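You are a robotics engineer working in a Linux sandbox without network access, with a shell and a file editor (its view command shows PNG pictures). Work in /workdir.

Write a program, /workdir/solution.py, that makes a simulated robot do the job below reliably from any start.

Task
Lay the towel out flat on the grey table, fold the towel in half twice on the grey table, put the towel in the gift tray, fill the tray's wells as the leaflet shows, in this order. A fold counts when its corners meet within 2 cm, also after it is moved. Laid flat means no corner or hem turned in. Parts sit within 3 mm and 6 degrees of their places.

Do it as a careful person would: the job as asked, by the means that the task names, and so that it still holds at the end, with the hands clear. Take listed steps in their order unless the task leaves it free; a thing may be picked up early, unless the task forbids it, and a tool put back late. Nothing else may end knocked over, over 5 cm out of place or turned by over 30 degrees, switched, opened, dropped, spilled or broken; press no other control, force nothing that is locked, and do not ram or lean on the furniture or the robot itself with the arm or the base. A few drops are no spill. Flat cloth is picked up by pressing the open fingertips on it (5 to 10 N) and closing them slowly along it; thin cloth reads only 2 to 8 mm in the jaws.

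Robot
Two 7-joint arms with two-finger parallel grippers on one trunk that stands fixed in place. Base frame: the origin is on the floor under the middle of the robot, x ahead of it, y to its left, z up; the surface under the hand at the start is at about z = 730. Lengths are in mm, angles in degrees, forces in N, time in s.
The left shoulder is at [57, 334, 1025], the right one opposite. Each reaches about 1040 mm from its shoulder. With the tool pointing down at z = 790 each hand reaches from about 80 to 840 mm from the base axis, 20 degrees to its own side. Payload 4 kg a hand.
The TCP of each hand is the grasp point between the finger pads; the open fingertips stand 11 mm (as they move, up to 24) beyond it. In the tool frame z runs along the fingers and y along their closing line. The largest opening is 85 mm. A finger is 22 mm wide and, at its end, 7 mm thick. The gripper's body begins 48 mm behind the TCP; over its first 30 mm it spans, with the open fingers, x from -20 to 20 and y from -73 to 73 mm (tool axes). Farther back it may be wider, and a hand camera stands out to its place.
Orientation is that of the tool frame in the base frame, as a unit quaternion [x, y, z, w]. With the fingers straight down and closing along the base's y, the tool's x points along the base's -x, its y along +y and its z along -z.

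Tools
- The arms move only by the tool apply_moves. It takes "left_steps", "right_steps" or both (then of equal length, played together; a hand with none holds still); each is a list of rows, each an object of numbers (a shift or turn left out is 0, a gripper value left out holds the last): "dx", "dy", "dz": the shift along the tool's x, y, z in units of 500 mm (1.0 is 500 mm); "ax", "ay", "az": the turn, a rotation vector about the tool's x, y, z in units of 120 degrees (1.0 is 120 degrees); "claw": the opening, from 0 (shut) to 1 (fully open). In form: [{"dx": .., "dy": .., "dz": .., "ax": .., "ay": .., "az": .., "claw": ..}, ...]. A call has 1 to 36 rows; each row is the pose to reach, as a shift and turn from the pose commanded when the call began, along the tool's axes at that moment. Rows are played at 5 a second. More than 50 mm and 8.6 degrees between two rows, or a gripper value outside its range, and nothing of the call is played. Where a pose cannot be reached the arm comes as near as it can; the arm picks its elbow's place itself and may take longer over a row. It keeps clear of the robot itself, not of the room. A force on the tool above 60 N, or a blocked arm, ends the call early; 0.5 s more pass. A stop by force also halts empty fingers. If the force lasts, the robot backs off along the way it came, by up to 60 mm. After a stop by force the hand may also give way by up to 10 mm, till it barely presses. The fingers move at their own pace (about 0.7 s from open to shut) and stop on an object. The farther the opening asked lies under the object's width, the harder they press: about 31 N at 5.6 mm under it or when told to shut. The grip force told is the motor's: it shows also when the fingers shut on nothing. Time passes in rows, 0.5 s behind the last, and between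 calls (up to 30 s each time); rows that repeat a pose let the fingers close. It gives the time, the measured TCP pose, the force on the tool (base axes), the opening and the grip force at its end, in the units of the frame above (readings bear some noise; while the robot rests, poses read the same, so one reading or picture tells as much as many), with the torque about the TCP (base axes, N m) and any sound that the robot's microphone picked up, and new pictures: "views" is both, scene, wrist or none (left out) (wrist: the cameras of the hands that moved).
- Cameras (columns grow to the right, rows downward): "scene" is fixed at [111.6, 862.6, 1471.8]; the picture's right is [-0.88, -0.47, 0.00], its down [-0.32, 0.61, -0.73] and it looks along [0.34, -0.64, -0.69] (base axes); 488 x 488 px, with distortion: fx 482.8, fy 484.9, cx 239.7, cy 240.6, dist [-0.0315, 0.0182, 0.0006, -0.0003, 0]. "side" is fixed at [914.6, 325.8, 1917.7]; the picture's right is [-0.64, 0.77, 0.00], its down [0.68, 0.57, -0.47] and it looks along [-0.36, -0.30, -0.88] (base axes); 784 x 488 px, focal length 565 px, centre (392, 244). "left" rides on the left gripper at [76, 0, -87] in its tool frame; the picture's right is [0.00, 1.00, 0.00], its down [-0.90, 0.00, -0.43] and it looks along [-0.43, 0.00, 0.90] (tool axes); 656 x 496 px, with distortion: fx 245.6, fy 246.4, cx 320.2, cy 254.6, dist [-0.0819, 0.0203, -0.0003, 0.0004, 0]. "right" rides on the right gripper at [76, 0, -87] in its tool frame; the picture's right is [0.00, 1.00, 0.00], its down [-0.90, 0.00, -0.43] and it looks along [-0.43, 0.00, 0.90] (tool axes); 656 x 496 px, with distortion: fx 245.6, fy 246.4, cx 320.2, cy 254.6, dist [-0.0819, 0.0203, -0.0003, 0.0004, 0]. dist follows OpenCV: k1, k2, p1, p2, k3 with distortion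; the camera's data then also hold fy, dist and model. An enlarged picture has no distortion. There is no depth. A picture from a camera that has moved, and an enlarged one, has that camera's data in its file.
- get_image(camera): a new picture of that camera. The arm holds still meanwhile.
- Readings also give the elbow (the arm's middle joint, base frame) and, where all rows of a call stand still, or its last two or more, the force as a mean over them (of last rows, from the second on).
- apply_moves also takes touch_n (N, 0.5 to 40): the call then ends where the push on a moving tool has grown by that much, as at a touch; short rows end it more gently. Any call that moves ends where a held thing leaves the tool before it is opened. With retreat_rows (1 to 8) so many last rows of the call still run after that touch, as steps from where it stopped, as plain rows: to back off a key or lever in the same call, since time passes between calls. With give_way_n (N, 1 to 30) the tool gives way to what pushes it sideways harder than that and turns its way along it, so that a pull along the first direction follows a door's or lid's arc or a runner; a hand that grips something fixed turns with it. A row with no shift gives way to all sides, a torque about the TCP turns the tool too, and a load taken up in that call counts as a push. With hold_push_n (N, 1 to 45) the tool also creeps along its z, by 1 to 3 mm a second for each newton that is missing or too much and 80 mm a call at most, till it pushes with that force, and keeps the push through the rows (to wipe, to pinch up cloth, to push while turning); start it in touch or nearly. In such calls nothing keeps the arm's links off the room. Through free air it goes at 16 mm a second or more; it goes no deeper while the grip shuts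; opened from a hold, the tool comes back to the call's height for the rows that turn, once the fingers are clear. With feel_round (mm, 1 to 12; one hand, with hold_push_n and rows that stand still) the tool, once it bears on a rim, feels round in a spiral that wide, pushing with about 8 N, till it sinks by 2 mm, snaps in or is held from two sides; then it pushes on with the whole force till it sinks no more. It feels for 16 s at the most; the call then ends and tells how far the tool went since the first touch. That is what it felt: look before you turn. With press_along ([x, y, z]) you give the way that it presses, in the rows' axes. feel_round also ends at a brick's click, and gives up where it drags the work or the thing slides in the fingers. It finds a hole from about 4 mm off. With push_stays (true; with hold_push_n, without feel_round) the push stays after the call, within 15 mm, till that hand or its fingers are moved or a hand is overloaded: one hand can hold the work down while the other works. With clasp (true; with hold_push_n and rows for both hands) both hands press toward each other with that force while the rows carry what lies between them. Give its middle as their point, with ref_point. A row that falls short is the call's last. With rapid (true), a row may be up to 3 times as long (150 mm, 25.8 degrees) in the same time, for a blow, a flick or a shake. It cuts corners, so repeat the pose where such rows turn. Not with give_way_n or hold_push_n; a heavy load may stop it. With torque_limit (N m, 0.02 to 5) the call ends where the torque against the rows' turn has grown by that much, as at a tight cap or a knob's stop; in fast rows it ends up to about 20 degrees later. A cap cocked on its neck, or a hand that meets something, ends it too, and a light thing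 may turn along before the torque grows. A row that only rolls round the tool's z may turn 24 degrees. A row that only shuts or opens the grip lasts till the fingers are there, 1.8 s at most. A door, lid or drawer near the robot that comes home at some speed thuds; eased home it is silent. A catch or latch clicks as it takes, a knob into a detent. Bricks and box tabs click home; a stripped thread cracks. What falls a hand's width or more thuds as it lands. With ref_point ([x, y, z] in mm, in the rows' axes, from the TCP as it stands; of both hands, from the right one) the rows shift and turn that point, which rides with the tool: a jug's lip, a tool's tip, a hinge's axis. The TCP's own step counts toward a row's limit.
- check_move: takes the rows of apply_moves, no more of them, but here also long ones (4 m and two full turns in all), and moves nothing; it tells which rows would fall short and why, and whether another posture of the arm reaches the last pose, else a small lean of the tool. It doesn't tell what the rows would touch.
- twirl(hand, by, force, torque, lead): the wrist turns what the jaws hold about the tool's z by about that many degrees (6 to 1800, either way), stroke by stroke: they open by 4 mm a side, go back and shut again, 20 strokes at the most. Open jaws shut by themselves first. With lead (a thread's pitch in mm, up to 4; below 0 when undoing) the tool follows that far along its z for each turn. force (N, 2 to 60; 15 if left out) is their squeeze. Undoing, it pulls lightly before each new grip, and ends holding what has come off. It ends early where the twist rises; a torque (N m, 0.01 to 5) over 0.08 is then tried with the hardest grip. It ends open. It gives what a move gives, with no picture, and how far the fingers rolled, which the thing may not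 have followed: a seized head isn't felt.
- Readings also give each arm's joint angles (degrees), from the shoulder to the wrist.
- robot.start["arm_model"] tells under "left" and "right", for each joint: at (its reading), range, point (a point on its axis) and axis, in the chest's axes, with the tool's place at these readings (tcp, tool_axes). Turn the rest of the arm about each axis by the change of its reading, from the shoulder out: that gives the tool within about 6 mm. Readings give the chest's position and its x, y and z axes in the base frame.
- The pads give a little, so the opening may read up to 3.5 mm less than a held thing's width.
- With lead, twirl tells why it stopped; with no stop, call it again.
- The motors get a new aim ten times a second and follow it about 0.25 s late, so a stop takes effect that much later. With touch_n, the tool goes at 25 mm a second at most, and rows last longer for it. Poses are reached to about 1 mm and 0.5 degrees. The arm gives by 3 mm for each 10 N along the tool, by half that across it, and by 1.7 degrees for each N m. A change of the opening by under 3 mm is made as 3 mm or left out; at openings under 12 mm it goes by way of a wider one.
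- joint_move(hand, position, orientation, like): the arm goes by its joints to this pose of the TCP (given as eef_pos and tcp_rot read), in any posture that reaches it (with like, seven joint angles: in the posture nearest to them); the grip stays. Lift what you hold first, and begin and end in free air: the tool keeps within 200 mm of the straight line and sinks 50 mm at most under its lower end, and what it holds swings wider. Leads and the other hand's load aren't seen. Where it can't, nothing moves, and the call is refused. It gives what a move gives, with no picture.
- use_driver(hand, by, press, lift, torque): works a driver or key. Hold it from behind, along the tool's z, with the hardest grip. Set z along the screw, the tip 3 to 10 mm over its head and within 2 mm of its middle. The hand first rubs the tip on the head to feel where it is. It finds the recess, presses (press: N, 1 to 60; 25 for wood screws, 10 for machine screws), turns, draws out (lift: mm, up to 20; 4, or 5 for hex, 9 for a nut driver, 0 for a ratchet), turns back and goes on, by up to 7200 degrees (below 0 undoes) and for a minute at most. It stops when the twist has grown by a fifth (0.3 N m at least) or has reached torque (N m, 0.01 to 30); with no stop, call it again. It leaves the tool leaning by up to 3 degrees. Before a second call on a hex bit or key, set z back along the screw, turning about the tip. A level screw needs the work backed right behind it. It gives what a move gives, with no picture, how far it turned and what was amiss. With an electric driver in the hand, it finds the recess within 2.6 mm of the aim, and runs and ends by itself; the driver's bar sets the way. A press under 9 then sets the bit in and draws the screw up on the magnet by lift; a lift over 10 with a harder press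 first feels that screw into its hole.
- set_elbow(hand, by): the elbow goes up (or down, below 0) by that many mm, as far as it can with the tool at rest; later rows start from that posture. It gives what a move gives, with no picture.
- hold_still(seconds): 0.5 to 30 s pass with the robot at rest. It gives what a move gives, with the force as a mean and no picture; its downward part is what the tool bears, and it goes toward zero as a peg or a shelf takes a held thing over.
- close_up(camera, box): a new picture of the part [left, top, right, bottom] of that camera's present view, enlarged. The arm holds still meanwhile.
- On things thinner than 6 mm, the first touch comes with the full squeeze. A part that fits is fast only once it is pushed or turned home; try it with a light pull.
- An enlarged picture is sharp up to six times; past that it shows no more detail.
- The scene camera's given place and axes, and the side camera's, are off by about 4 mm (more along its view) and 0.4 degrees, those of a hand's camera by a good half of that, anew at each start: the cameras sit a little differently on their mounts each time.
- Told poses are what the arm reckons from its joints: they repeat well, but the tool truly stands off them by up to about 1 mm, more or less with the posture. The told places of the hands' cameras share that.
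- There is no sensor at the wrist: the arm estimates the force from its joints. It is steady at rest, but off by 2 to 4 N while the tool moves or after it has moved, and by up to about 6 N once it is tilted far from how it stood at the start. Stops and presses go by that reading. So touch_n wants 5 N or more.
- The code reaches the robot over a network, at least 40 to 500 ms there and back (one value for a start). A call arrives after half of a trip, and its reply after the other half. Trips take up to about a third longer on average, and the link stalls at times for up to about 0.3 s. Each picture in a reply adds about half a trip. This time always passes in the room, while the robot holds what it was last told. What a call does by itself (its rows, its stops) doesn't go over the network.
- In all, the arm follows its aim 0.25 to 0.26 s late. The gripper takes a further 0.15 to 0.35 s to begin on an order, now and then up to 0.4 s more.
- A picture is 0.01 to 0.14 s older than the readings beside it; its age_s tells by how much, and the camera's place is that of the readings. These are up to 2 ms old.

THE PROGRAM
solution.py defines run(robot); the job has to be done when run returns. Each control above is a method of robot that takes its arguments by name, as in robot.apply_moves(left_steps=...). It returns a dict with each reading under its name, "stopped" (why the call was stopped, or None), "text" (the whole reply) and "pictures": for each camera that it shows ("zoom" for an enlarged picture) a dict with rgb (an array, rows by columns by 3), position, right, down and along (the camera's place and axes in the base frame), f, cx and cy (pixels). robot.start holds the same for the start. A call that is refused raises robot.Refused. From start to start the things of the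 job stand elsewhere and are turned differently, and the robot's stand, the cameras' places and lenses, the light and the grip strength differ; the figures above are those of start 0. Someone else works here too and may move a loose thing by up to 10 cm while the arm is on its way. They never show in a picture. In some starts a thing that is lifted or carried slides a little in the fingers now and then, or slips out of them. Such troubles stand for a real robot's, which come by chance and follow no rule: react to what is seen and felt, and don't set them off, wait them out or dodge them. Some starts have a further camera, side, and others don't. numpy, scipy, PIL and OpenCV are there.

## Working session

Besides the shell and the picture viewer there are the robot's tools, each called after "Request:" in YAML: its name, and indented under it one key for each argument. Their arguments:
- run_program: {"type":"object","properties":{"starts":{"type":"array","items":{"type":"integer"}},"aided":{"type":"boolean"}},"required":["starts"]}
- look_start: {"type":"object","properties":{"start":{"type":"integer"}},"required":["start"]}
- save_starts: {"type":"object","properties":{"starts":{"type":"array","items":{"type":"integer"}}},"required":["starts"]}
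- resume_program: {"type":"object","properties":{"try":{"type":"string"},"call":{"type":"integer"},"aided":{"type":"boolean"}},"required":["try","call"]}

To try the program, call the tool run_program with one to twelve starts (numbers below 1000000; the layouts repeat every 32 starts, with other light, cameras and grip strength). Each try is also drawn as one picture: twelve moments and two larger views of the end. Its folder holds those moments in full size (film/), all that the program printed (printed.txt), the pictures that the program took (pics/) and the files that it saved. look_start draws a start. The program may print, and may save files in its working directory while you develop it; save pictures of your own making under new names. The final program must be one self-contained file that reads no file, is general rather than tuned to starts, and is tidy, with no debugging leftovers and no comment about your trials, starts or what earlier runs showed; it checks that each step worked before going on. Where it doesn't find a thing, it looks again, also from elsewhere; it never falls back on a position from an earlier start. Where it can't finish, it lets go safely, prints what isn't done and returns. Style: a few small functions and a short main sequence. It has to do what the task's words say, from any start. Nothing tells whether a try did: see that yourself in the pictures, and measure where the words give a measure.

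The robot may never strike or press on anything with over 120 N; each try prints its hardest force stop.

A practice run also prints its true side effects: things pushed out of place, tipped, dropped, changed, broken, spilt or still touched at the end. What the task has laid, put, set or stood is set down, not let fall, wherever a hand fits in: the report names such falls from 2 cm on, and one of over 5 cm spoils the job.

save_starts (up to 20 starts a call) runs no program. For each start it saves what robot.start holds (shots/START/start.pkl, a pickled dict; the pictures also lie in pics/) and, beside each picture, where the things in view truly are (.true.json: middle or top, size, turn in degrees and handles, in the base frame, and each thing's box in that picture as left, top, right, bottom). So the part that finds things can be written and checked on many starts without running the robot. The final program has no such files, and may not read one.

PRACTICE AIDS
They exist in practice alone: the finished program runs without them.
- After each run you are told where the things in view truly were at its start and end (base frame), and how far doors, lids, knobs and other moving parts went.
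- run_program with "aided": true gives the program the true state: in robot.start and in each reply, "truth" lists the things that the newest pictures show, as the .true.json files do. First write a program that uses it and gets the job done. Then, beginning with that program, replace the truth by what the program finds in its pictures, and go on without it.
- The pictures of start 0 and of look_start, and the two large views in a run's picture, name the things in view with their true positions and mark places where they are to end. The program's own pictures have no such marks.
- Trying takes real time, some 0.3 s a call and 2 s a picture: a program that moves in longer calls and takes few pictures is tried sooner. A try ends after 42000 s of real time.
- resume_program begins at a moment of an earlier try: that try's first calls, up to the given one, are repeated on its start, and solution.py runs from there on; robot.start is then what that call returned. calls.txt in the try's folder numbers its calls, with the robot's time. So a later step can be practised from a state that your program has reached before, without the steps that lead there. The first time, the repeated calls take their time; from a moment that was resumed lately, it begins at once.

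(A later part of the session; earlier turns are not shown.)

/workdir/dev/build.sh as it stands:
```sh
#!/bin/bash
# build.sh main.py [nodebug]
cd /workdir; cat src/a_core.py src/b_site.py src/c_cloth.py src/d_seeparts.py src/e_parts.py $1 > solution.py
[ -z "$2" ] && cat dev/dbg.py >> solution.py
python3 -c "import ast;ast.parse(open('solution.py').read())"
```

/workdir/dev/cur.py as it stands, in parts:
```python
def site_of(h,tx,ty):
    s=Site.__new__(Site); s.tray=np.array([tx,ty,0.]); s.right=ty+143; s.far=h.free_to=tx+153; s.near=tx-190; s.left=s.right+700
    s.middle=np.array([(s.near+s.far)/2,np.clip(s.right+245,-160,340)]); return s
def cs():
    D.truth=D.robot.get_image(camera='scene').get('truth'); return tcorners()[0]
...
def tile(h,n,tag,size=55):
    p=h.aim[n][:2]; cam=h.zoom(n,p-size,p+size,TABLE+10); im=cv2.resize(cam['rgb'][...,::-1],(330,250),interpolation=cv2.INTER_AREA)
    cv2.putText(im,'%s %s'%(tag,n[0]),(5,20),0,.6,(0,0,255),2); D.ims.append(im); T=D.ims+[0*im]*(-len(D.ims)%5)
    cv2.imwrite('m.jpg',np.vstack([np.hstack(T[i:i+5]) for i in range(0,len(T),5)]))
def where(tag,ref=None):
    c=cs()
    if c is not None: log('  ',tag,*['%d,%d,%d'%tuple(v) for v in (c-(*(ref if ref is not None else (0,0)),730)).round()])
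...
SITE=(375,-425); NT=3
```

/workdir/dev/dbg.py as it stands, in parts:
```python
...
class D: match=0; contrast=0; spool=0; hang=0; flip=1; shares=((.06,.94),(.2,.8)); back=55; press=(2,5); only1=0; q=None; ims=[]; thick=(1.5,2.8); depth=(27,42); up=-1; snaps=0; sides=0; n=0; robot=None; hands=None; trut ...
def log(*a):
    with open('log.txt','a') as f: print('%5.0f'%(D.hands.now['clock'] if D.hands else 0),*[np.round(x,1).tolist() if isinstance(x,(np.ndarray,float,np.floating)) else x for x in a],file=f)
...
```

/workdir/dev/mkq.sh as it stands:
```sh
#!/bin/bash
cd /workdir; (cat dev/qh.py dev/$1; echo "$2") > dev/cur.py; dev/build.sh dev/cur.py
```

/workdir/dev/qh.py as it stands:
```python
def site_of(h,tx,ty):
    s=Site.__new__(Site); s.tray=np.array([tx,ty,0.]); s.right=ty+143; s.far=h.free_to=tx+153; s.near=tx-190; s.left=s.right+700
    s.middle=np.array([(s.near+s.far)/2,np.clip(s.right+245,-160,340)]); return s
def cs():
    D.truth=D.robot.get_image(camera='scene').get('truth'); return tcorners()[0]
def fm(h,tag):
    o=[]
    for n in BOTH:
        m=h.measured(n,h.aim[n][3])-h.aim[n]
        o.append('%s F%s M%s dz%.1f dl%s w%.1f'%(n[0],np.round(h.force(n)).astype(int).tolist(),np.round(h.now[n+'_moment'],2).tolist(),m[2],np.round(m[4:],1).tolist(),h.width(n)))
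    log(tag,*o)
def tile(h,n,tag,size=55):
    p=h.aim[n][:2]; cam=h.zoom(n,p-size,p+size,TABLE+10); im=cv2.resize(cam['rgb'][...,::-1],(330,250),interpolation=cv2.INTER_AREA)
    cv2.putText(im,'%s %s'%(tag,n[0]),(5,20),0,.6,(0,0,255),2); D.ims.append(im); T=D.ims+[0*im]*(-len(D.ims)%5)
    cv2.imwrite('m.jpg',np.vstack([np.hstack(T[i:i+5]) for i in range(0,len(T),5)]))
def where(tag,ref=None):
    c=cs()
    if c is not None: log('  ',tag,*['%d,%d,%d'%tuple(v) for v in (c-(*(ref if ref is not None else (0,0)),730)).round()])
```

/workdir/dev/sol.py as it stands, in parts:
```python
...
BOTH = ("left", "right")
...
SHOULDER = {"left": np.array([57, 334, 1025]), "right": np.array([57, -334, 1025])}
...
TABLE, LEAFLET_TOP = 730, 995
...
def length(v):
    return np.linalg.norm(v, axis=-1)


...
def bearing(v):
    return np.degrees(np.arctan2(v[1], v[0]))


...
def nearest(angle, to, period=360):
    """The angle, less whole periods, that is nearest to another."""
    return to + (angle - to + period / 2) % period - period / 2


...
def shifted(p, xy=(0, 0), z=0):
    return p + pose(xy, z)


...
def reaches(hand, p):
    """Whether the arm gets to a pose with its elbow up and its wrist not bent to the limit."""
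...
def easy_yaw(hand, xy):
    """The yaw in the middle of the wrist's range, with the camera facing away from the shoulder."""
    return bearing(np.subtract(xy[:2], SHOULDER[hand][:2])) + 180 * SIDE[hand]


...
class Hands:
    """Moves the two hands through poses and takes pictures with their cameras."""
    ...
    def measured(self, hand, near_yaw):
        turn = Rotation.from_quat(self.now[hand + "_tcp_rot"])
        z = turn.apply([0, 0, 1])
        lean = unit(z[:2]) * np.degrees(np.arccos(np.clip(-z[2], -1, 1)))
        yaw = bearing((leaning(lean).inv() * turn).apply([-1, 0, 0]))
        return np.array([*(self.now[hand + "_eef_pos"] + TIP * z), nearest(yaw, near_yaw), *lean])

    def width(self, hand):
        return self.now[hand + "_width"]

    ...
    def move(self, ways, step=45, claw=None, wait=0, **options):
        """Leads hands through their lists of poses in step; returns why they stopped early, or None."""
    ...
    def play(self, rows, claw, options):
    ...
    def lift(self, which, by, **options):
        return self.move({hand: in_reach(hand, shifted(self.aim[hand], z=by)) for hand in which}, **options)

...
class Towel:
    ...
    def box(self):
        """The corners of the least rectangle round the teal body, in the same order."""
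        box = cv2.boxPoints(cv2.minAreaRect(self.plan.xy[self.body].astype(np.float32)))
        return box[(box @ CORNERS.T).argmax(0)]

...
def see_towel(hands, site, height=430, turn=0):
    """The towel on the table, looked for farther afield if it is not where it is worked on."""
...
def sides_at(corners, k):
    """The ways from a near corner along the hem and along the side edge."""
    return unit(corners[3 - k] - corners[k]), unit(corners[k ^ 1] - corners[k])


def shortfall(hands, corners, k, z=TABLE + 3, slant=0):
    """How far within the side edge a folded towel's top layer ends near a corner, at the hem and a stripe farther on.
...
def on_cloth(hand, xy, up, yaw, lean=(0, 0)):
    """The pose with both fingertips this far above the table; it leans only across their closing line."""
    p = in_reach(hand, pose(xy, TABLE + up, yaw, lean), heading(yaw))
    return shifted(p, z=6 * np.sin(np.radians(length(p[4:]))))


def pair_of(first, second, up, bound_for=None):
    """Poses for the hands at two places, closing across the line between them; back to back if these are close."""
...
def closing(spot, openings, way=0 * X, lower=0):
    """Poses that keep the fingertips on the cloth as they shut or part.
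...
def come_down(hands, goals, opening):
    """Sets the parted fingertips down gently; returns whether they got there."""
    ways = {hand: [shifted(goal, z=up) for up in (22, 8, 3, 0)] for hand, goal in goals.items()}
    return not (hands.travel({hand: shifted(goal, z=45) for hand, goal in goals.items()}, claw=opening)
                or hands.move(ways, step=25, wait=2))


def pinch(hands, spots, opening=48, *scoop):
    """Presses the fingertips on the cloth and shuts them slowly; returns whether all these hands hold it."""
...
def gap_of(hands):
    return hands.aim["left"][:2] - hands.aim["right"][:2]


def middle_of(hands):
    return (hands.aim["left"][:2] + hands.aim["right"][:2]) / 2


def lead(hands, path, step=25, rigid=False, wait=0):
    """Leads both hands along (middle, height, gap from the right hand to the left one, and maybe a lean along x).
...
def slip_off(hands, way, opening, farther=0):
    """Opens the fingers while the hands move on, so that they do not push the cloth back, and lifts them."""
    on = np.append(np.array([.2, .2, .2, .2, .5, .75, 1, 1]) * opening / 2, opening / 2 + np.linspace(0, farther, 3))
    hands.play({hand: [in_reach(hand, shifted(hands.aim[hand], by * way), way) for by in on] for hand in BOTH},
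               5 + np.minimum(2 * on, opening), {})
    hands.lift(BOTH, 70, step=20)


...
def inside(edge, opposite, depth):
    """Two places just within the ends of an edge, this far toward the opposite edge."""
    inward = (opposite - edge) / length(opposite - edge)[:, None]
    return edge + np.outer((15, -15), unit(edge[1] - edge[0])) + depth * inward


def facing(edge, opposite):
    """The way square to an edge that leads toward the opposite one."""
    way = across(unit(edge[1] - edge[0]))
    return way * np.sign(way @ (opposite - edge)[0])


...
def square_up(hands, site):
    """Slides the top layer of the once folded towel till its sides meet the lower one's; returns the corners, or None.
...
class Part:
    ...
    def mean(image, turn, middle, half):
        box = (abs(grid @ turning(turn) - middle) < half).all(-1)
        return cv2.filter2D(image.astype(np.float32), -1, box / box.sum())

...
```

View /workdir/dev/m.jpg

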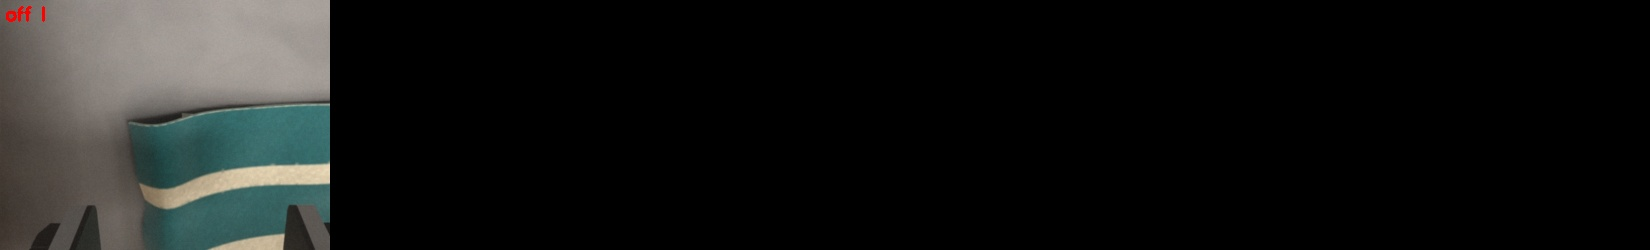

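```bash
cd /workdir; cat > dev/q4.py <<'EOF'
def lay_back(h,way):
    start,gap=middle_of(h),gap_of(h)
    lead(h,[(start+on*way,up,gap) for on,up in BACK],12,rigid=True); slip_off(h,way,44,24)
def run(robot):
    h=Hands(robot); site=site_of(h,*SITE); D.folding=1; near=min(BOTH,key=lambda n:h.aim[n][0]); ref=h.aim[near][:2].copy()
    where('',ref)
    lay_back(h,-Y); where('off',ref); tile(h,near,'off')
    for _ in range(NT):
        corners=square_up(h,site); log('sq',corners is not None)
        edge,goal=corners[[0,1]],corners[[3,2]]
        pinch(h, pair_of(*inside(edge, goal, 45), -1, goal.mean(0)), 58, facing(edge, goal), 2.8); tile(h,near,'p',35); where('',ref)
        lay_back(h,-Y); where('off',ref); tile(h,near,'off')
EOF
dev/mkq.sh q4.py "SITE=(375,-425); NT=3; BACK=((0,35),(-5,25),(0,12))"
```

```text
(no output)
```

Request:
resume_program:
  try: "146_start222"
  call: 136
  aided: true

```text
start 222: the program ran to its end; ended at 400 s after 58 calls; force stops 0; side effects: none; picture: runs/151_start222/film.png
truly, at the start (base frame, mm): towel middle [445.0, 4.0, 753.0], its own corners [[409.0, 100.0, 731.0], [420.0, -21.0, 731.0], [408.0, -119.0, 735.0], [454.0, 58.0, 731.0]], 19% lying open; grey table top [515.0, -95.0, 730.0], turned -90.0 degrees; gift tray top [375.0, -399.0, 735.0], turned -90.0 degrees; cedar block middle [341.0, 152.0, 752.0], turned 7.0 degrees; cedar block middle [535.0, 289.0, 752.0], turned -133.0 degrees; soap bar middle [258.0, 222.0, 752.0], turned 177.0 degrees; teal mending spool middle [291.0, 344.0, 753.0], turned 41.0 degrees; yellow mending spool middle [474.0, 336.0, 753.0], turned 19.0 degrees; cream mending spool middle [629.0, 213.0, 753.0], turned -144.0 degrees; gift tray leaflet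 middle [685.0, -305.0, 863.0], turned -77.0 degrees; gift tray middle [375.0, -425.0, 745.0], turned -90.0 degrees
truly, at the end (base frame, mm): towel middle [368.0, -74.0, 734.0], its own corners [[277.0, -203.0, 734.0], [271.0, -201.0, 735.0], [261.0, 65.0, 737.0], [271.0, 71.0, 731.0]], 47% lying open; grey table top [515.0, -95.0, 730.0], turned -90.0 degrees; gift tray top [375.0, -399.0, 735.0], turned -90.0 degrees; cedar block middle [369.0, 311.0, 752.0], turned 34.0 degrees; cedar block middle [535.0, 289.0, 752.0], turned -133.0 degrees; soap bar middle [550.0, 368.0, 752.0], turned -151.0 degrees; teal mending spool middle [291.0, 344.0, 753.0], turned 41.0 degrees; yellow mending spool middle [474.0, 336.0, 753.0], turned 19.0 degrees; cream mending spool middle [629.0, 213.0, 753.0], turned -144.0 degrees
```

```bash
cd /workdir; cat runs/151*/log.txt | cut -c1-170; cp runs/151*/m.jpg dev/m.jpg
```

```text
  285     -12,-6,1 -8,-9,26 -23,251,6 -18,251,1
  291    off -4,-43,2 -8,-40,11 -23,251,6 -18,251,1
  303 views #12 [207, 285, 208, 292] open 0.50 4,-3 -5,0 true 1.5
  307   short s03 0 6/8 true 6,4,11 10,1,2
  310   short s04 3 0/0 true 1,0,6 6,0,1
  331 views #25 [206, 285, 206, 298] open 0.50 0,2 -13,-9 true -5.5
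  335   short s07 0 0/4 true 7,0,8 7,2,3
  338   short s08 3 8/8 true 1,7,6 14,0,1
  359 views #38 [207, 291, 207, 294] open 0.50 2,-1 -11,-7 true -3.0
  363   short s11 0 2/2 true 6,0,4 8,0,3
  367   short s12 3 4/4 true 3,5,7 14,-1,1
  367 sq True
  382   pinch l(282,-170) lean 0 w 9.6 F 6 r(459,-161) lean 0 w 4.3 F 13
  382     -11,0,1 -15,0,6 -30,244,7 -19,251,1
  388    off -10,-26,4 -16,-24,5 -26,242,7 -16,248,1
  400 views #58 [207, 277, 207, 280] open 0.47 6,-2 -10,-6 true -2.0
  400 sq False
  400 CRASH TypeError("'NoneType' object is not subscriptable") [('run', 1761), ('run', 1595)]
  400 END real 205
```

View /workdir/dev/m.jpg

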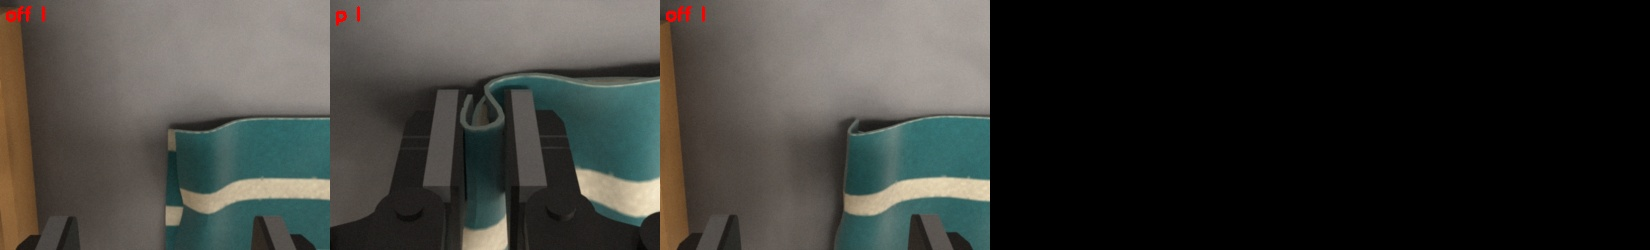

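```bash
cd /workdir; cat > dev/q5.py <<'EOF'
def layers(tag,ref):
    c=cs()
    if c is None: return log(tag,'none')
    if not hasattr(D,'o'): D.o=np.argsort(c[:,2])
    log('  ',tag,*['%d,%d,%d'%tuple(v) for v in (c[D.o]-(*ref,730)).round()],'max %d'%max(length(a-b) for a in c for b in c))
def jog(h,xy,way,up,openings,higher,ref,release):
    spots = {hand: on_cloth(hand, xy, up, nearest(bearing(way) + 90, easy_yaw(hand, xy), 180)) for hand in BOTH}
    hand = min(BOTH, key=lambda hand: (not reaches(hand, spots[hand]), abs(length(xy - SHOULDER[hand][:2]) - 450)))
    path = list(closing(spots[hand], openings, -way, -higher))
    come_down(h, {hand: path[0]}, openings[0]); layers('down dz%.1f'%(h.measured(hand,0)-h.aim[hand])[2],ref); tile(h,hand,'down',40)
    h.play({hand: path[:1] + path + path[-1:] * 2}, [*openings] + 3 * [openings[-1]], {}); layers('shut dz%.1f w%.1f'%((h.measured(hand,0)-h.aim[hand])[2],h.width(hand)),ref); tile(h,hand,'shut',40)
    if release: h.move({hand: shifted(path[-1], -6 * way, 4)}, claw=openings[-1] + 12, wait=3); layers('rel',ref); tile(h,hand,'rel',40)
    h.lift([hand], 45, step=25); layers('free',ref); tile(h,hand,'free',40)
def run(robot):
    h=Hands(robot); site=site_of(h,*SITE); D.folding=1
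    corners=see_towel(h,site).box(); inward,along=sides_at(corners,3); ref=None
    for J in JOGS:
        *shorts, corner = shortfall(h, corners, 3, TABLE + 2, .5)
        short, at, corners = max(shorts), corner + 9 * along, corners + corner - corners[3]
        if ref is None: ref=corner; layers('0',ref)
        if J is None: break
        J(h,at,inward,along,short,ref)
std=lambda pin,up,higher,rel,end=25:(lambda h,at,inward,along,short,ref:jog(h,at+pin*inward,inward,up,np.arange(short+32-pin,end,-3.2),higher,ref,rel))
EOF
dev/mkq.sh q5.py "SITE=(475,-375); JOGS=[std(7,.3,5.2,1),None]"
```

```text
(no output)
```

Request:
resume_program:
  try: "146_start216"
  call: 172
  aided: true

```text
start 216: the program ran to its end; ended at 401 s after 21 calls; force stops 0; side effects: none; picture: runs/152_start216/film.png
truly, at the start (base frame, mm): towel middle [549.0, -28.0, 752.0], its own corners [[571.0, 80.0, 731.0], [506.0, -35.0, 731.0], [442.0, -136.0, 731.0], [601.0, 15.0, 731.0]], 21% lying open; grey table top [615.0, -45.0, 730.0], turned -90.0 degrees; gift tray top [475.0, -349.0, 735.0], turned -90.0 degrees; cedar block middle [427.0, 353.0, 752.0], turned -21.0 degrees; cedar block middle [449.0, 283.0, 752.0], turned -99.0 degrees; soap bar middle [493.0, 399.0, 752.0], turned 71.0 degrees; teal mending spool middle [659.0, 214.0, 753.0], turned -62.0 degrees; yellow mending spool middle [347.0, 159.0, 753.0], turned 47.0 degrees; cream mending spool middle [474.0, 211.0, 753.0], turned -58.0 degrees; gift tray leaflet middle [769.0, -184.0, 863.0], turned -99.0 degrees; gift tray middle [475.0, -375.0, 745.0], turned -90.0 degrees
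truly, at the end (base frame, mm): towel middle [474.0, 65.0, 735.0], its own corners [[376.0, 145.0, 740.0], [377.0, 124.0, 749.0], [380.0, 139.0, 731.0], [378.0, 138.0, 734.0]], 27% lying open; grey table top [615.0, -45.0, 730.0], turned -90.0 degrees; gift tray top [475.0, -349.0, 735.0], turned -90.0 degrees; cedar block middle [427.0, 353.0, 752.0], turned -21.0 degrees; cedar block middle [637.0, 387.0, 752.0], turned -87.0 degrees; soap bar middle [493.0, 399.0, 752.0], turned 71.0 degrees; teal mending spool middle [727.0, 237.0, 753.0], turned -59.0 degrees; yellow mending spool middle [352.0, 387.0, 753.0], turned 89.0 degrees; cream mending spool middle [562.0, 357.0, 753.0], turned -39.0 degrees; gift tray middle [475.0, -375.0, 745.0], turned -90.0 degrees; hand wheel middle [350.0, -660.0, 761.0], turned 90.0 degrees; stretcher middle [530.0, -632.0, 747.0], turned 0.0 degrees; loom beam middle [524.0, -690.0, 743.0], turned -90.0 degrees
```

```bash
cd /workdir; cat runs/152*/log.txt | cut -c1-170; cp runs/152*/m.jpg dev/m.jpg
```

```text
  381 s01_towel #3 share 0.26 sides [209, 146, 210, 152] blunt 2 open 0.26 0,-14 -2,5 2,4 2,5 max 24
  384   short s02 3 22/22 true 0,22,16 -1,3,13 2,4,8 2,3,1 max 24
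  384    0 2,-3,1 2,-4,8 -2,-3,13 0,-22,16 max 24
  390    down dz2.9 3,-3,0 2,-3,1 -1,-1,2 0,-23,20 max 28
  394    shut dz1.9 w27.6 3,-8,0 2,-9,1 -1,-6,1 2,-30,30 max 37
  396    rel 3,2,1 2,1,2 -1,8,3 1,-14,22 max 29
  398    free 3,2,1 1,1,4 -1,8,10 0,-13,19 max 23
  401   short s03 3 21/22 true 1,20,19 0,0,10 1,6,4 3,5,1 max 23
  401 END real 1032
```

View /workdir/dev/m.jpg

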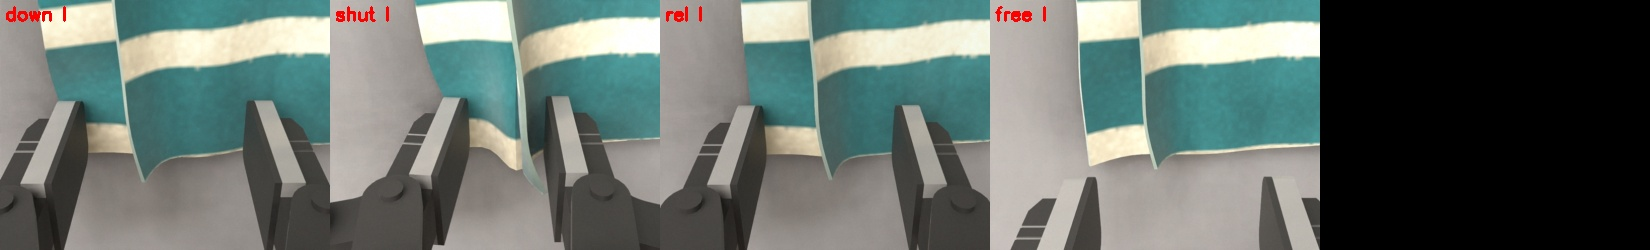

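```bash
cd /workdir; ls; ls src dev | head -120; wc -l src/*.py
```

```text
dev
m.jpg
pics
runs
shots
solution.py
src
start0
dev:
base.py
build.sh
clean_143.py
clean_146.py
cn.py
cn2.py
cn3.py
cn_034.pkl
cn_049.pkl
coh.py
cur.py
dbg.py
e1.py
e2.py
e3.py
e4.py
e5.py
ev.py
ev_210.jpg
ev_212.jpg
ev_213.jpg
ev_214.jpg
ev_215.jpg
ev_216.jpg
ev_217.jpg
ev_218.jpg
ev_219.jpg
ev_220.jpg
ev_221.jpg
ev_222.jpg
fl.py
hm.pkl
hm.py
hm2.py
hm3.py
kin.py
lf.py
lf.sh
lg.sh
m.jpg
m.png
m1.jpg
m1.png
m2.png
mk.sh
mkp.sh
mkq.sh
mksol.sh
mkt.sh
mont.py
names.py
p1.py
pl.py
q1.py
q2.py
q3.py
q4.py
q5.py
qh.py
r1.py
r2.py
r3.py
rc.py
rows.py
rp.py
s1.py
s2.py
s3.py
s4.py
s5.py
s6.py
s7.py
s8.py
se.py
sh.py
sh.sh
sh2.py
shear.py
sk.py
sk2.py
sk3.py
sol.py
src_before_B
src_before_C
src_before_D
src_before_E
src_before_F
src_before_G
src_before_H
summ.py
summ.txt
summ2.py
t1.py
t2.py
t3.py
t4.py
t5.py
t6.py
t7.py
t8.py
t9.py
tm.py
v1.py
v2.py
v2m.py
w1.py
why.py
x1.py
x10.py
x11.py
x12.py
x13.py
x14.py
x15.py
x16.py
x17.py
x2.py
x3.py
x4.py
  338 src/a_core.py
  118 src/b_site.py
  618 src/c_cloth.py
  150 src/d_seeparts.py
  343 src/e_parts.py
   32 src/f_main.py
 1599 total
```

```bash
cd /workdir; cat src/a_core.py
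```

```text
"""Lays the towel out, folds it twice, puts it in the gift tray and fills the tray's wells.

Lengths are in mm and angles in degrees, in the base frame. A pose is the array
[x, y, z, yaw, lean along x, lean along y] of a hand whose fingers point down; its
place is that of the shut fingertips.
"""
import itertools

import cv2
import numpy as np
from scipy import ndimage, optimize
from scipy.spatial.transform import Rotation

BOTH = ("left", "right")
OTHER = {"left": "right", "right": "left"}
SIDE = {"left": 1, "right": -1}
SHOULDER = {"left": np.array([57, 334, 1025]), "right": np.array([57, -334, 1025])}
REACH = (265, 722)           # from the shoulder to the wrist's middle
UPPER_ARM, FOREARM, WRIST_BEND = 420, 314, 113
TIP = 24.5                   # from the TCP to the shut fingertips
WRIST = 310 + TIP            # from the wrist's middle to the shut fingertips
CAMERA = (76, 87 + TIP)      # a hand's camera stands this far beside and behind them
FINGER = ((13, (41, 52), 100), (15, (41, 72), 62), (21, (41, 76), 45))   # half width, y span, z from the camera
ELBOW_UP = [0, 20, 0, 80, 0, 80, 0]
TABLE, LEAFLET_TOP = 730, 995
X, Y = np.array([1., 0.]), np.array([0., 1.])


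class Failed(Exception):
    """A step did not work out."""


# ---------------------------------------------------------------- geometry

def unit(v):
    return np.asarray(v, float) / max(np.linalg.norm(v), 1e-9)


def length(v):
    return np.linalg.norm(v, axis=-1)


def heading(angle):
    return np.array([np.cos(np.radians(angle)), np.sin(np.radians(angle))])


def bearing(v):
    return np.degrees(np.arctan2(v[1], v[0]))


def across(v):
    return np.array([-v[1], v[0]])


def turning(angle):
    return np.array([heading(angle), heading(angle + 90)]).T


def nearest(angle, to, period=360):
    """The angle, less whole periods, that is nearest to another."""
    return to + (angle - to + period / 2) % period - period / 2


def pose(xy, z, yaw=0., lean=(0., 0.)):
    return np.array([xy[0], xy[1], z, yaw, lean[0], lean[1]], float)


def shifted(p, xy=(0, 0), z=0):
    return p + pose(xy, z)


def leaning(lean):
    return Rotation.from_rotvec([lean[1], -lean[0], 0], degrees=True)


def axes(p):
    """The tool's x, y and z at a pose, as columns."""
    turn = leaning(p[4:]) * Rotation.from_euler("z", p[3], degrees=True)
    return turn.as_matrix() @ np.diag([-1., 1., -1.])


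def reaches(hand, p):
    """Whether the arm gets to a pose with its elbow up and its wrist not bent to the limit."""
    wrist = p[:3] - WRIST * axes(p)[:, 2] - SHOULDER[hand]
    out, far = length(wrist[:2]), length(wrist)
    if out < REACH[0] or far > REACH[1]:
        return False
    slope = np.arctan2(wrist[2], out) - np.arccos((FOREARM ** 2 + far ** 2 - UPPER_ARM ** 2) / (2 * FOREARM * far))
    return np.append(np.cos(slope) * unit(wrist[:2]), np.sin(slope)) @ axes(p)[:, 2] > np.cos(np.radians(WRIST_BEND))


def in_reach(hand, p, way=None):
    """The pose, leaning no more than the arm needs to get there (along a given way, or radially)."""
    way = unit(p[:2] - SHOULDER[hand][:2]) if way is None else way
    leans = (p + pose((0, 0), 0, 0, way * angle) for angle in sorted(range(-44, 45, 2), key=abs))
    return next((q for q in leans if reaches(hand, q)), p)


def easy_yaw(hand, xy):
    """The yaw in the middle of the wrist's range, with the camera facing away from the shoulder."""
    return bearing(np.subtract(xy[:2], SHOULDER[hand][:2])) + 180 * SIDE[hand]


def maximise(score, start, step):
    options = {"initial_simplex": np.vstack([start, start + step * np.eye(len(start))]), "xatol": .02, "maxfev": 400}
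    return optimize.minimize(lambda v: -score(v), start, method="Nelder-Mead", options=options).x


# ---------------------------------------------------------------- pictures

def project(cam, points):
    """Pixels of points in a picture."""
    v = np.asarray(points, float) - cam["position"]
    depth = np.maximum(v @ cam["along"], 1)
    x, y = v @ cam["right"] / depth, v @ cam["down"] / depth
    k1, k2 = cam.get("dist", (0, 0))[:2]
    r2 = x * x + y * y
    gain = 1 + k1 * r2 + k2 * r2 * r2
    return np.stack([cam["cx"] + cam["f"] * gain * x, cam["cy"] + cam.get("fy", cam["f"]) * gain * y], -1)


def shades(cam, image, xy, z):
    """Values of an image made from a picture, at places on a level plane."""
    pixel = project(cam, np.column_stack([xy, np.broadcast_to(z, len(xy))]))
    return ndimage.map_coordinates(image, pixel.T[::-1], order=1, mode="nearest")


def past_fingers(cam):
    """The pixels of a hand's picture that its open fingers leave free."""
    free = np.ones(cam["rgb"].shape[:2], np.uint8)
    tool = np.array([[0, -.9, -.43], [1, 0, 0], [0, -.43, .9]]) @ [cam["right"], cam["down"], cam["along"]]
    for side in (1, -1):
        finger = [(x * half - CAMERA[0], y * side, z) for half, ys, z in FINGER for x in (1, -1) for y in ys]
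        cv2.fillConvexPoly(free, cv2.convexHull(project(cam, cam["position"] + finger @ tool).astype(np.int32)), 0)
    return free


class Plan:
    """A picture as seen from straight above on a level plane; columns run along x, rows along y."""

    def __init__(self, cam, low, high, z, scale=1.):
        self.cam, self.low, self.z, self.scale = cam, np.asarray(low, float), z, scale
        x, y = np.meshgrid(*(np.arange(a, b, 1 / scale) for a, b in zip(low, high)))
        self.xy = np.dstack([x, y])
        pixel = project(cam, np.dstack([x, y, np.full_like(x, z)])).astype(np.float32)
        self.rgb = cv2.remap(cam["rgb"], pixel, None, cv2.INTER_LINEAR, borderMode=cv2.BORDER_REPLICATE)
        self.seen = cv2.remap(past_fingers(cam), pixel, None, cv2.INTER_NEAREST) > 0

    def places(self, pixels):
        return self.low + np.reshape(pixels, (-1, 2)) / self.scale

    def shows_whole(self, patch):
        return not (morph(np.pad(patch, 1), cv2.MORPH_DILATE, 2) & ~np.pad(self.seen, 1)).any()

    def at(self, image, xy):
        """Values of an image of this plan at places."""
        pixel = (np.asarray(xy) - self.low) * self.scale
        return ndimage.map_coordinates(image.astype(np.float32), [pixel[..., 1], pixel[..., 0]], order=1)


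def tints(rgb, grey=None):
    """Log brightness, and the log of red and blue over green, all against the table's grey."""
    r, g, b = np.moveaxis(np.log(blurred(rgb, .8) + 6), -1, 0)
    maps = np.array([g, r - g, b - g])
    if grey is None:
        grey = (abs(maps[1]) < .3) & (abs(maps[2]) < .3) & (g > np.log(50))
    return maps - np.median(maps[:, grey], axis=1)[:, None, None]


def blurred(image, sigma):
    return cv2.GaussianBlur(image.astype(np.float32), (0, 0), sigma)


def disc(radius):
    return cv2.getStructuringElement(cv2.MORPH_ELLIPSE, (2 * int(radius) + 1,) * 2)


def morph(image, operation, radius):
    if image.dtype == bool:
        return cv2.morphologyEx(image.astype(np.uint8), operation, disc(radius)) > 0
    return cv2.morphologyEx(image, operation, disc(radius))


def blobs(mask, least=1):
    """The connected patches of a mask, largest first."""
    count, labels, stats, _ = cv2.connectedComponentsWithStats(mask.astype(np.uint8))
    order = sorted(range(1, count), key=lambda i: -stats[i, cv2.CC_STAT_AREA])
    return [labels == i for i in order[:12] if stats[i, cv2.CC_STAT_AREA] >= least]


def outline(mask):
    found, _ = cv2.findContours(mask.astype(np.uint8), cv2.RETR_EXTERNAL, cv2.CHAIN_APPROX_NONE)
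    return max(found, key=cv2.contourArea)[:, 0]


# ---------------------------------------------------------------- the robot

class Hands:
    """Moves the two hands through poses and takes pictures with their cameras."""

    def __init__(self, robot):
        self.robot, self.now = robot, robot.start
        self.aim, self.lens = {}, {}
        self.free_to = np.inf                    # beyond this x the leaflet may stand
        for hand in BOTH:
            wrist_turn = SIDE[hand] * self.now[hand + "_joint angles"][6]
            self.aim[hand] = self.measured(hand, easy_yaw(hand, self.now[hand + "_eef_pos"]) - wrist_turn)

    def untwist(self):
        """Brings arms whose shoulders have wound backward into the usual posture."""
        for hand in BOTH:
            swing, bend = self.now[hand + "_joint angles"][:2]
            if bend < 0 or abs(swing) > 110:
                self.lift([hand], max(1, TABLE + 340 - self.aim[hand][2]))
                place = [400, float(np.clip(self.aim[hand][1] * SIDE[hand], 300, 650) * SIDE[hand]), TABLE + 380]
                try:
                    self.now = self.robot.joint_move(hand=hand, position=place, orientation=[1, 0, 0, 0], like=ELBOW_UP)
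                except self.robot.Refused as refusal:
                    print(f"The {hand} arm keeps its posture: {refusal}")
                self.aim[hand] = self.measured(hand, 180 * SIDE[hand])

    def measured(self, hand, near_yaw):
        turn = Rotation.from_quat(self.now[hand + "_tcp_rot"])
        z = turn.apply([0, 0, 1])
        lean = unit(z[:2]) * np.degrees(np.arccos(np.clip(-z[2], -1, 1)))
        yaw = bearing((leaning(lean).inv() * turn).apply([-1, 0, 0]))
        return np.array([*(self.now[hand + "_eef_pos"] + TIP * z), nearest(yaw, near_yaw), *lean])

    def width(self, hand):
        return self.now[hand + "_width"]

    def force(self, hand):
        return np.array(self.now[hand + "_contact_force"])

    def move(self, ways, step=45, claw=None, wait=0, **options):
        """Leads hands through their lists of poses in step; returns why they stopped early, or None."""
        ways = {hand: np.vstack([self.aim[hand], way]) for hand, way in ways.items()}
        rows = {hand: [] for hand in ways}
        for k in range(1, max(map(len, ways.values()), default=0)):
            legs = [way[k] - way[k - 1] for way in ways.values()]
            count = max(max(length(d[:3]) / step, length(d[3:]) / 8) for d in legs)
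            for hand, way in ways.items():
                rows[hand] += list(np.linspace(way[k - 1], way[k], max(1, int(np.ceil(count))) + 1)[1:])
        rows = {hand: part + part[-1:] * wait for hand, part in rows.items()}
        for first in range(0, max(map(len, rows.values()), default=0), 36):
            stopped = self.play({hand: part[first:first + 36] for hand, part in rows.items()}, claw, options)
            if stopped:
                return stopped

    def play(self, rows, claw, options):
        steps = {hand + "_steps": [self.row(hand, *aim) for aim in zip(part, np.broadcast_to(claw, len(part)))]
                 for hand, part in rows.items()}
        try:
            self.now = self.robot.apply_moves(**steps, **options)
        except self.robot.Refused as refusal:
            return f"refused: {refusal}"
        reached = {hand: self.measured(hand, (self.aim[hand][3] + part[-1][3]) / 2) for hand, part in rows.items()}
        off = [reached[hand] - part[-1] for hand, part in rows.items()]
        short = any(length(d[:3]) > 12 or length(d[3:]) > 4 for d in off)
        astray = self.now["stopped"] or short or "hold_push_n" in options
        self.aim.update(reached if astray else {hand: part[-1] for hand, part in rows.items()})
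        return self.now["stopped"] or ("fell short" if short else None)

    def row(self, hand, p, claw):
        frame = axes(self.aim[hand])
        shift = frame.T @ (p[:3] - self.aim[hand][:3] - TIP * (axes(p) - frame)[:, 2]) / 500
        turn = Rotation.from_matrix(frame.T @ axes(p)).as_rotvec(degrees=True) / 120
        row = dict(zip(("dx", "dy", "dz", "ax", "ay", "az"), map(float, [*shift, *turn])))
        return row if claw is None else {**row, "claw": min(1., float(claw) / 85)}

    def grip(self, which, claw):
        """Opens or shuts the fingers and waits till they stand still."""
        self.move({hand: self.aim[hand] for hand in which}, claw=claw, wait=3)
        for _ in range(3):
            before = [self.width(hand) for hand in which]
            if all(abs(width - claw) < 4 for width in before):
                return
            self.move({hand: self.aim[hand] for hand in which})
            if np.allclose(before, [self.width(hand) for hand in which], atol=.5):
                return

    def lift(self, which, by, **options):
        return self.move({hand: in_reach(hand, shifted(self.aim[hand], z=by)) for hand in which}, **options)

    def out_of_way(self, hand, y):
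        """The goal, if it needs one, that takes the other hand clear of a hand at this y."""
        other = OTHER[hand]
        aside = in_reach(other, pose((380, y + 420 * SIDE[other]), TABLE + 290, 180 * SIDE[other]))
        return {other: aside} if (self.aim[other][1] - y) * SIDE[other] < 380 else {}

    def travel(self, goals, height=TABLE + 110, claw=None):
        """Up to a safe height, over to the goals and down to them; a hand with no goal stands aside."""
        if len(goals) == 1:
            (hand, goal), = goals.items()
            goals = {**goals, **self.out_of_way(hand, goal[1])}
        ways = {}
        for hand, goal in goals.items():
            start, safe = self.aim[hand], height
            if max(start[0], goal[0]) > self.free_to and abs(goal[1] - start[1]) > 90:
                safe = max(height, LEAFLET_TOP + 20)
            ways[hand] = [in_reach(hand, shifted(end, z=max(0, safe - end[2]))) for end in (start, goal)] + [goal]
        stopped = self.move(ways, claw=claw)
        if stopped and length(self.aim["left"][:2] - self.aim["right"][:2]) < 350:
            self.part()
            return self.move({hand: way[1:] for hand, way in ways.items()}, claw=claw)
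        return stopped

    def part(self):
        """Takes hands that are in each other's way up and toward their own sides."""
        self.move({hand: [shifted(self.aim[hand], by * SIDE[hand] * Y, 40) for by in (0, 90)] for hand in BOTH})

    def look(self, hand, low, high, height, z=TABLE, turn=0, aside=0):
        """An enlarged picture of a rectangle from a camera this high above the table."""
        self.untwist()
        yaw = 180 * SIDE[hand] + turn
        xy = np.add(low, high) / 2 + (CAMERA[0] - .15 * height) * heading(yaw) + aside
        self.travel({hand: in_reach(hand, pose(xy, TABLE + height - CAMERA[1], yaw))}, claw=85)
        return self.zoom(hand, low, high, z)

    def picture(self, hand):
        cam = self.robot.get_image(camera=hand)["pictures"][hand]
        self.lens[hand] = cam, self.measured(hand, 0)
        return cam

    def zoom(self, hand, low, high, z):
        """An enlarged picture of a level rectangle."""
        if hand not in self.lens:
            self.picture(hand)
        cam, then = self.lens[hand]
        here = self.measured(hand, 0)
        corners = np.array([[x, y, z] for x in (low[0], high[0]) for y in (low[1], high[1])])
        pixels = project(cam, (corners - here[:3]) @ axes(here) @ axes(then).T + then[:3])
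        size = np.array(cam["rgb"].shape[1::-1])
        half = size * min(.5, max(np.ptp(pixels, axis=0) / size) / 2)
        middle = np.clip((pixels.min(0) + pixels.max(0)) / 2, half, size - half)
        box = [int(v) for v in (*(middle - half), *(middle + half))]
        return self.robot.close_up(camera=hand, box=box)["pictures"]["zoom"]
```

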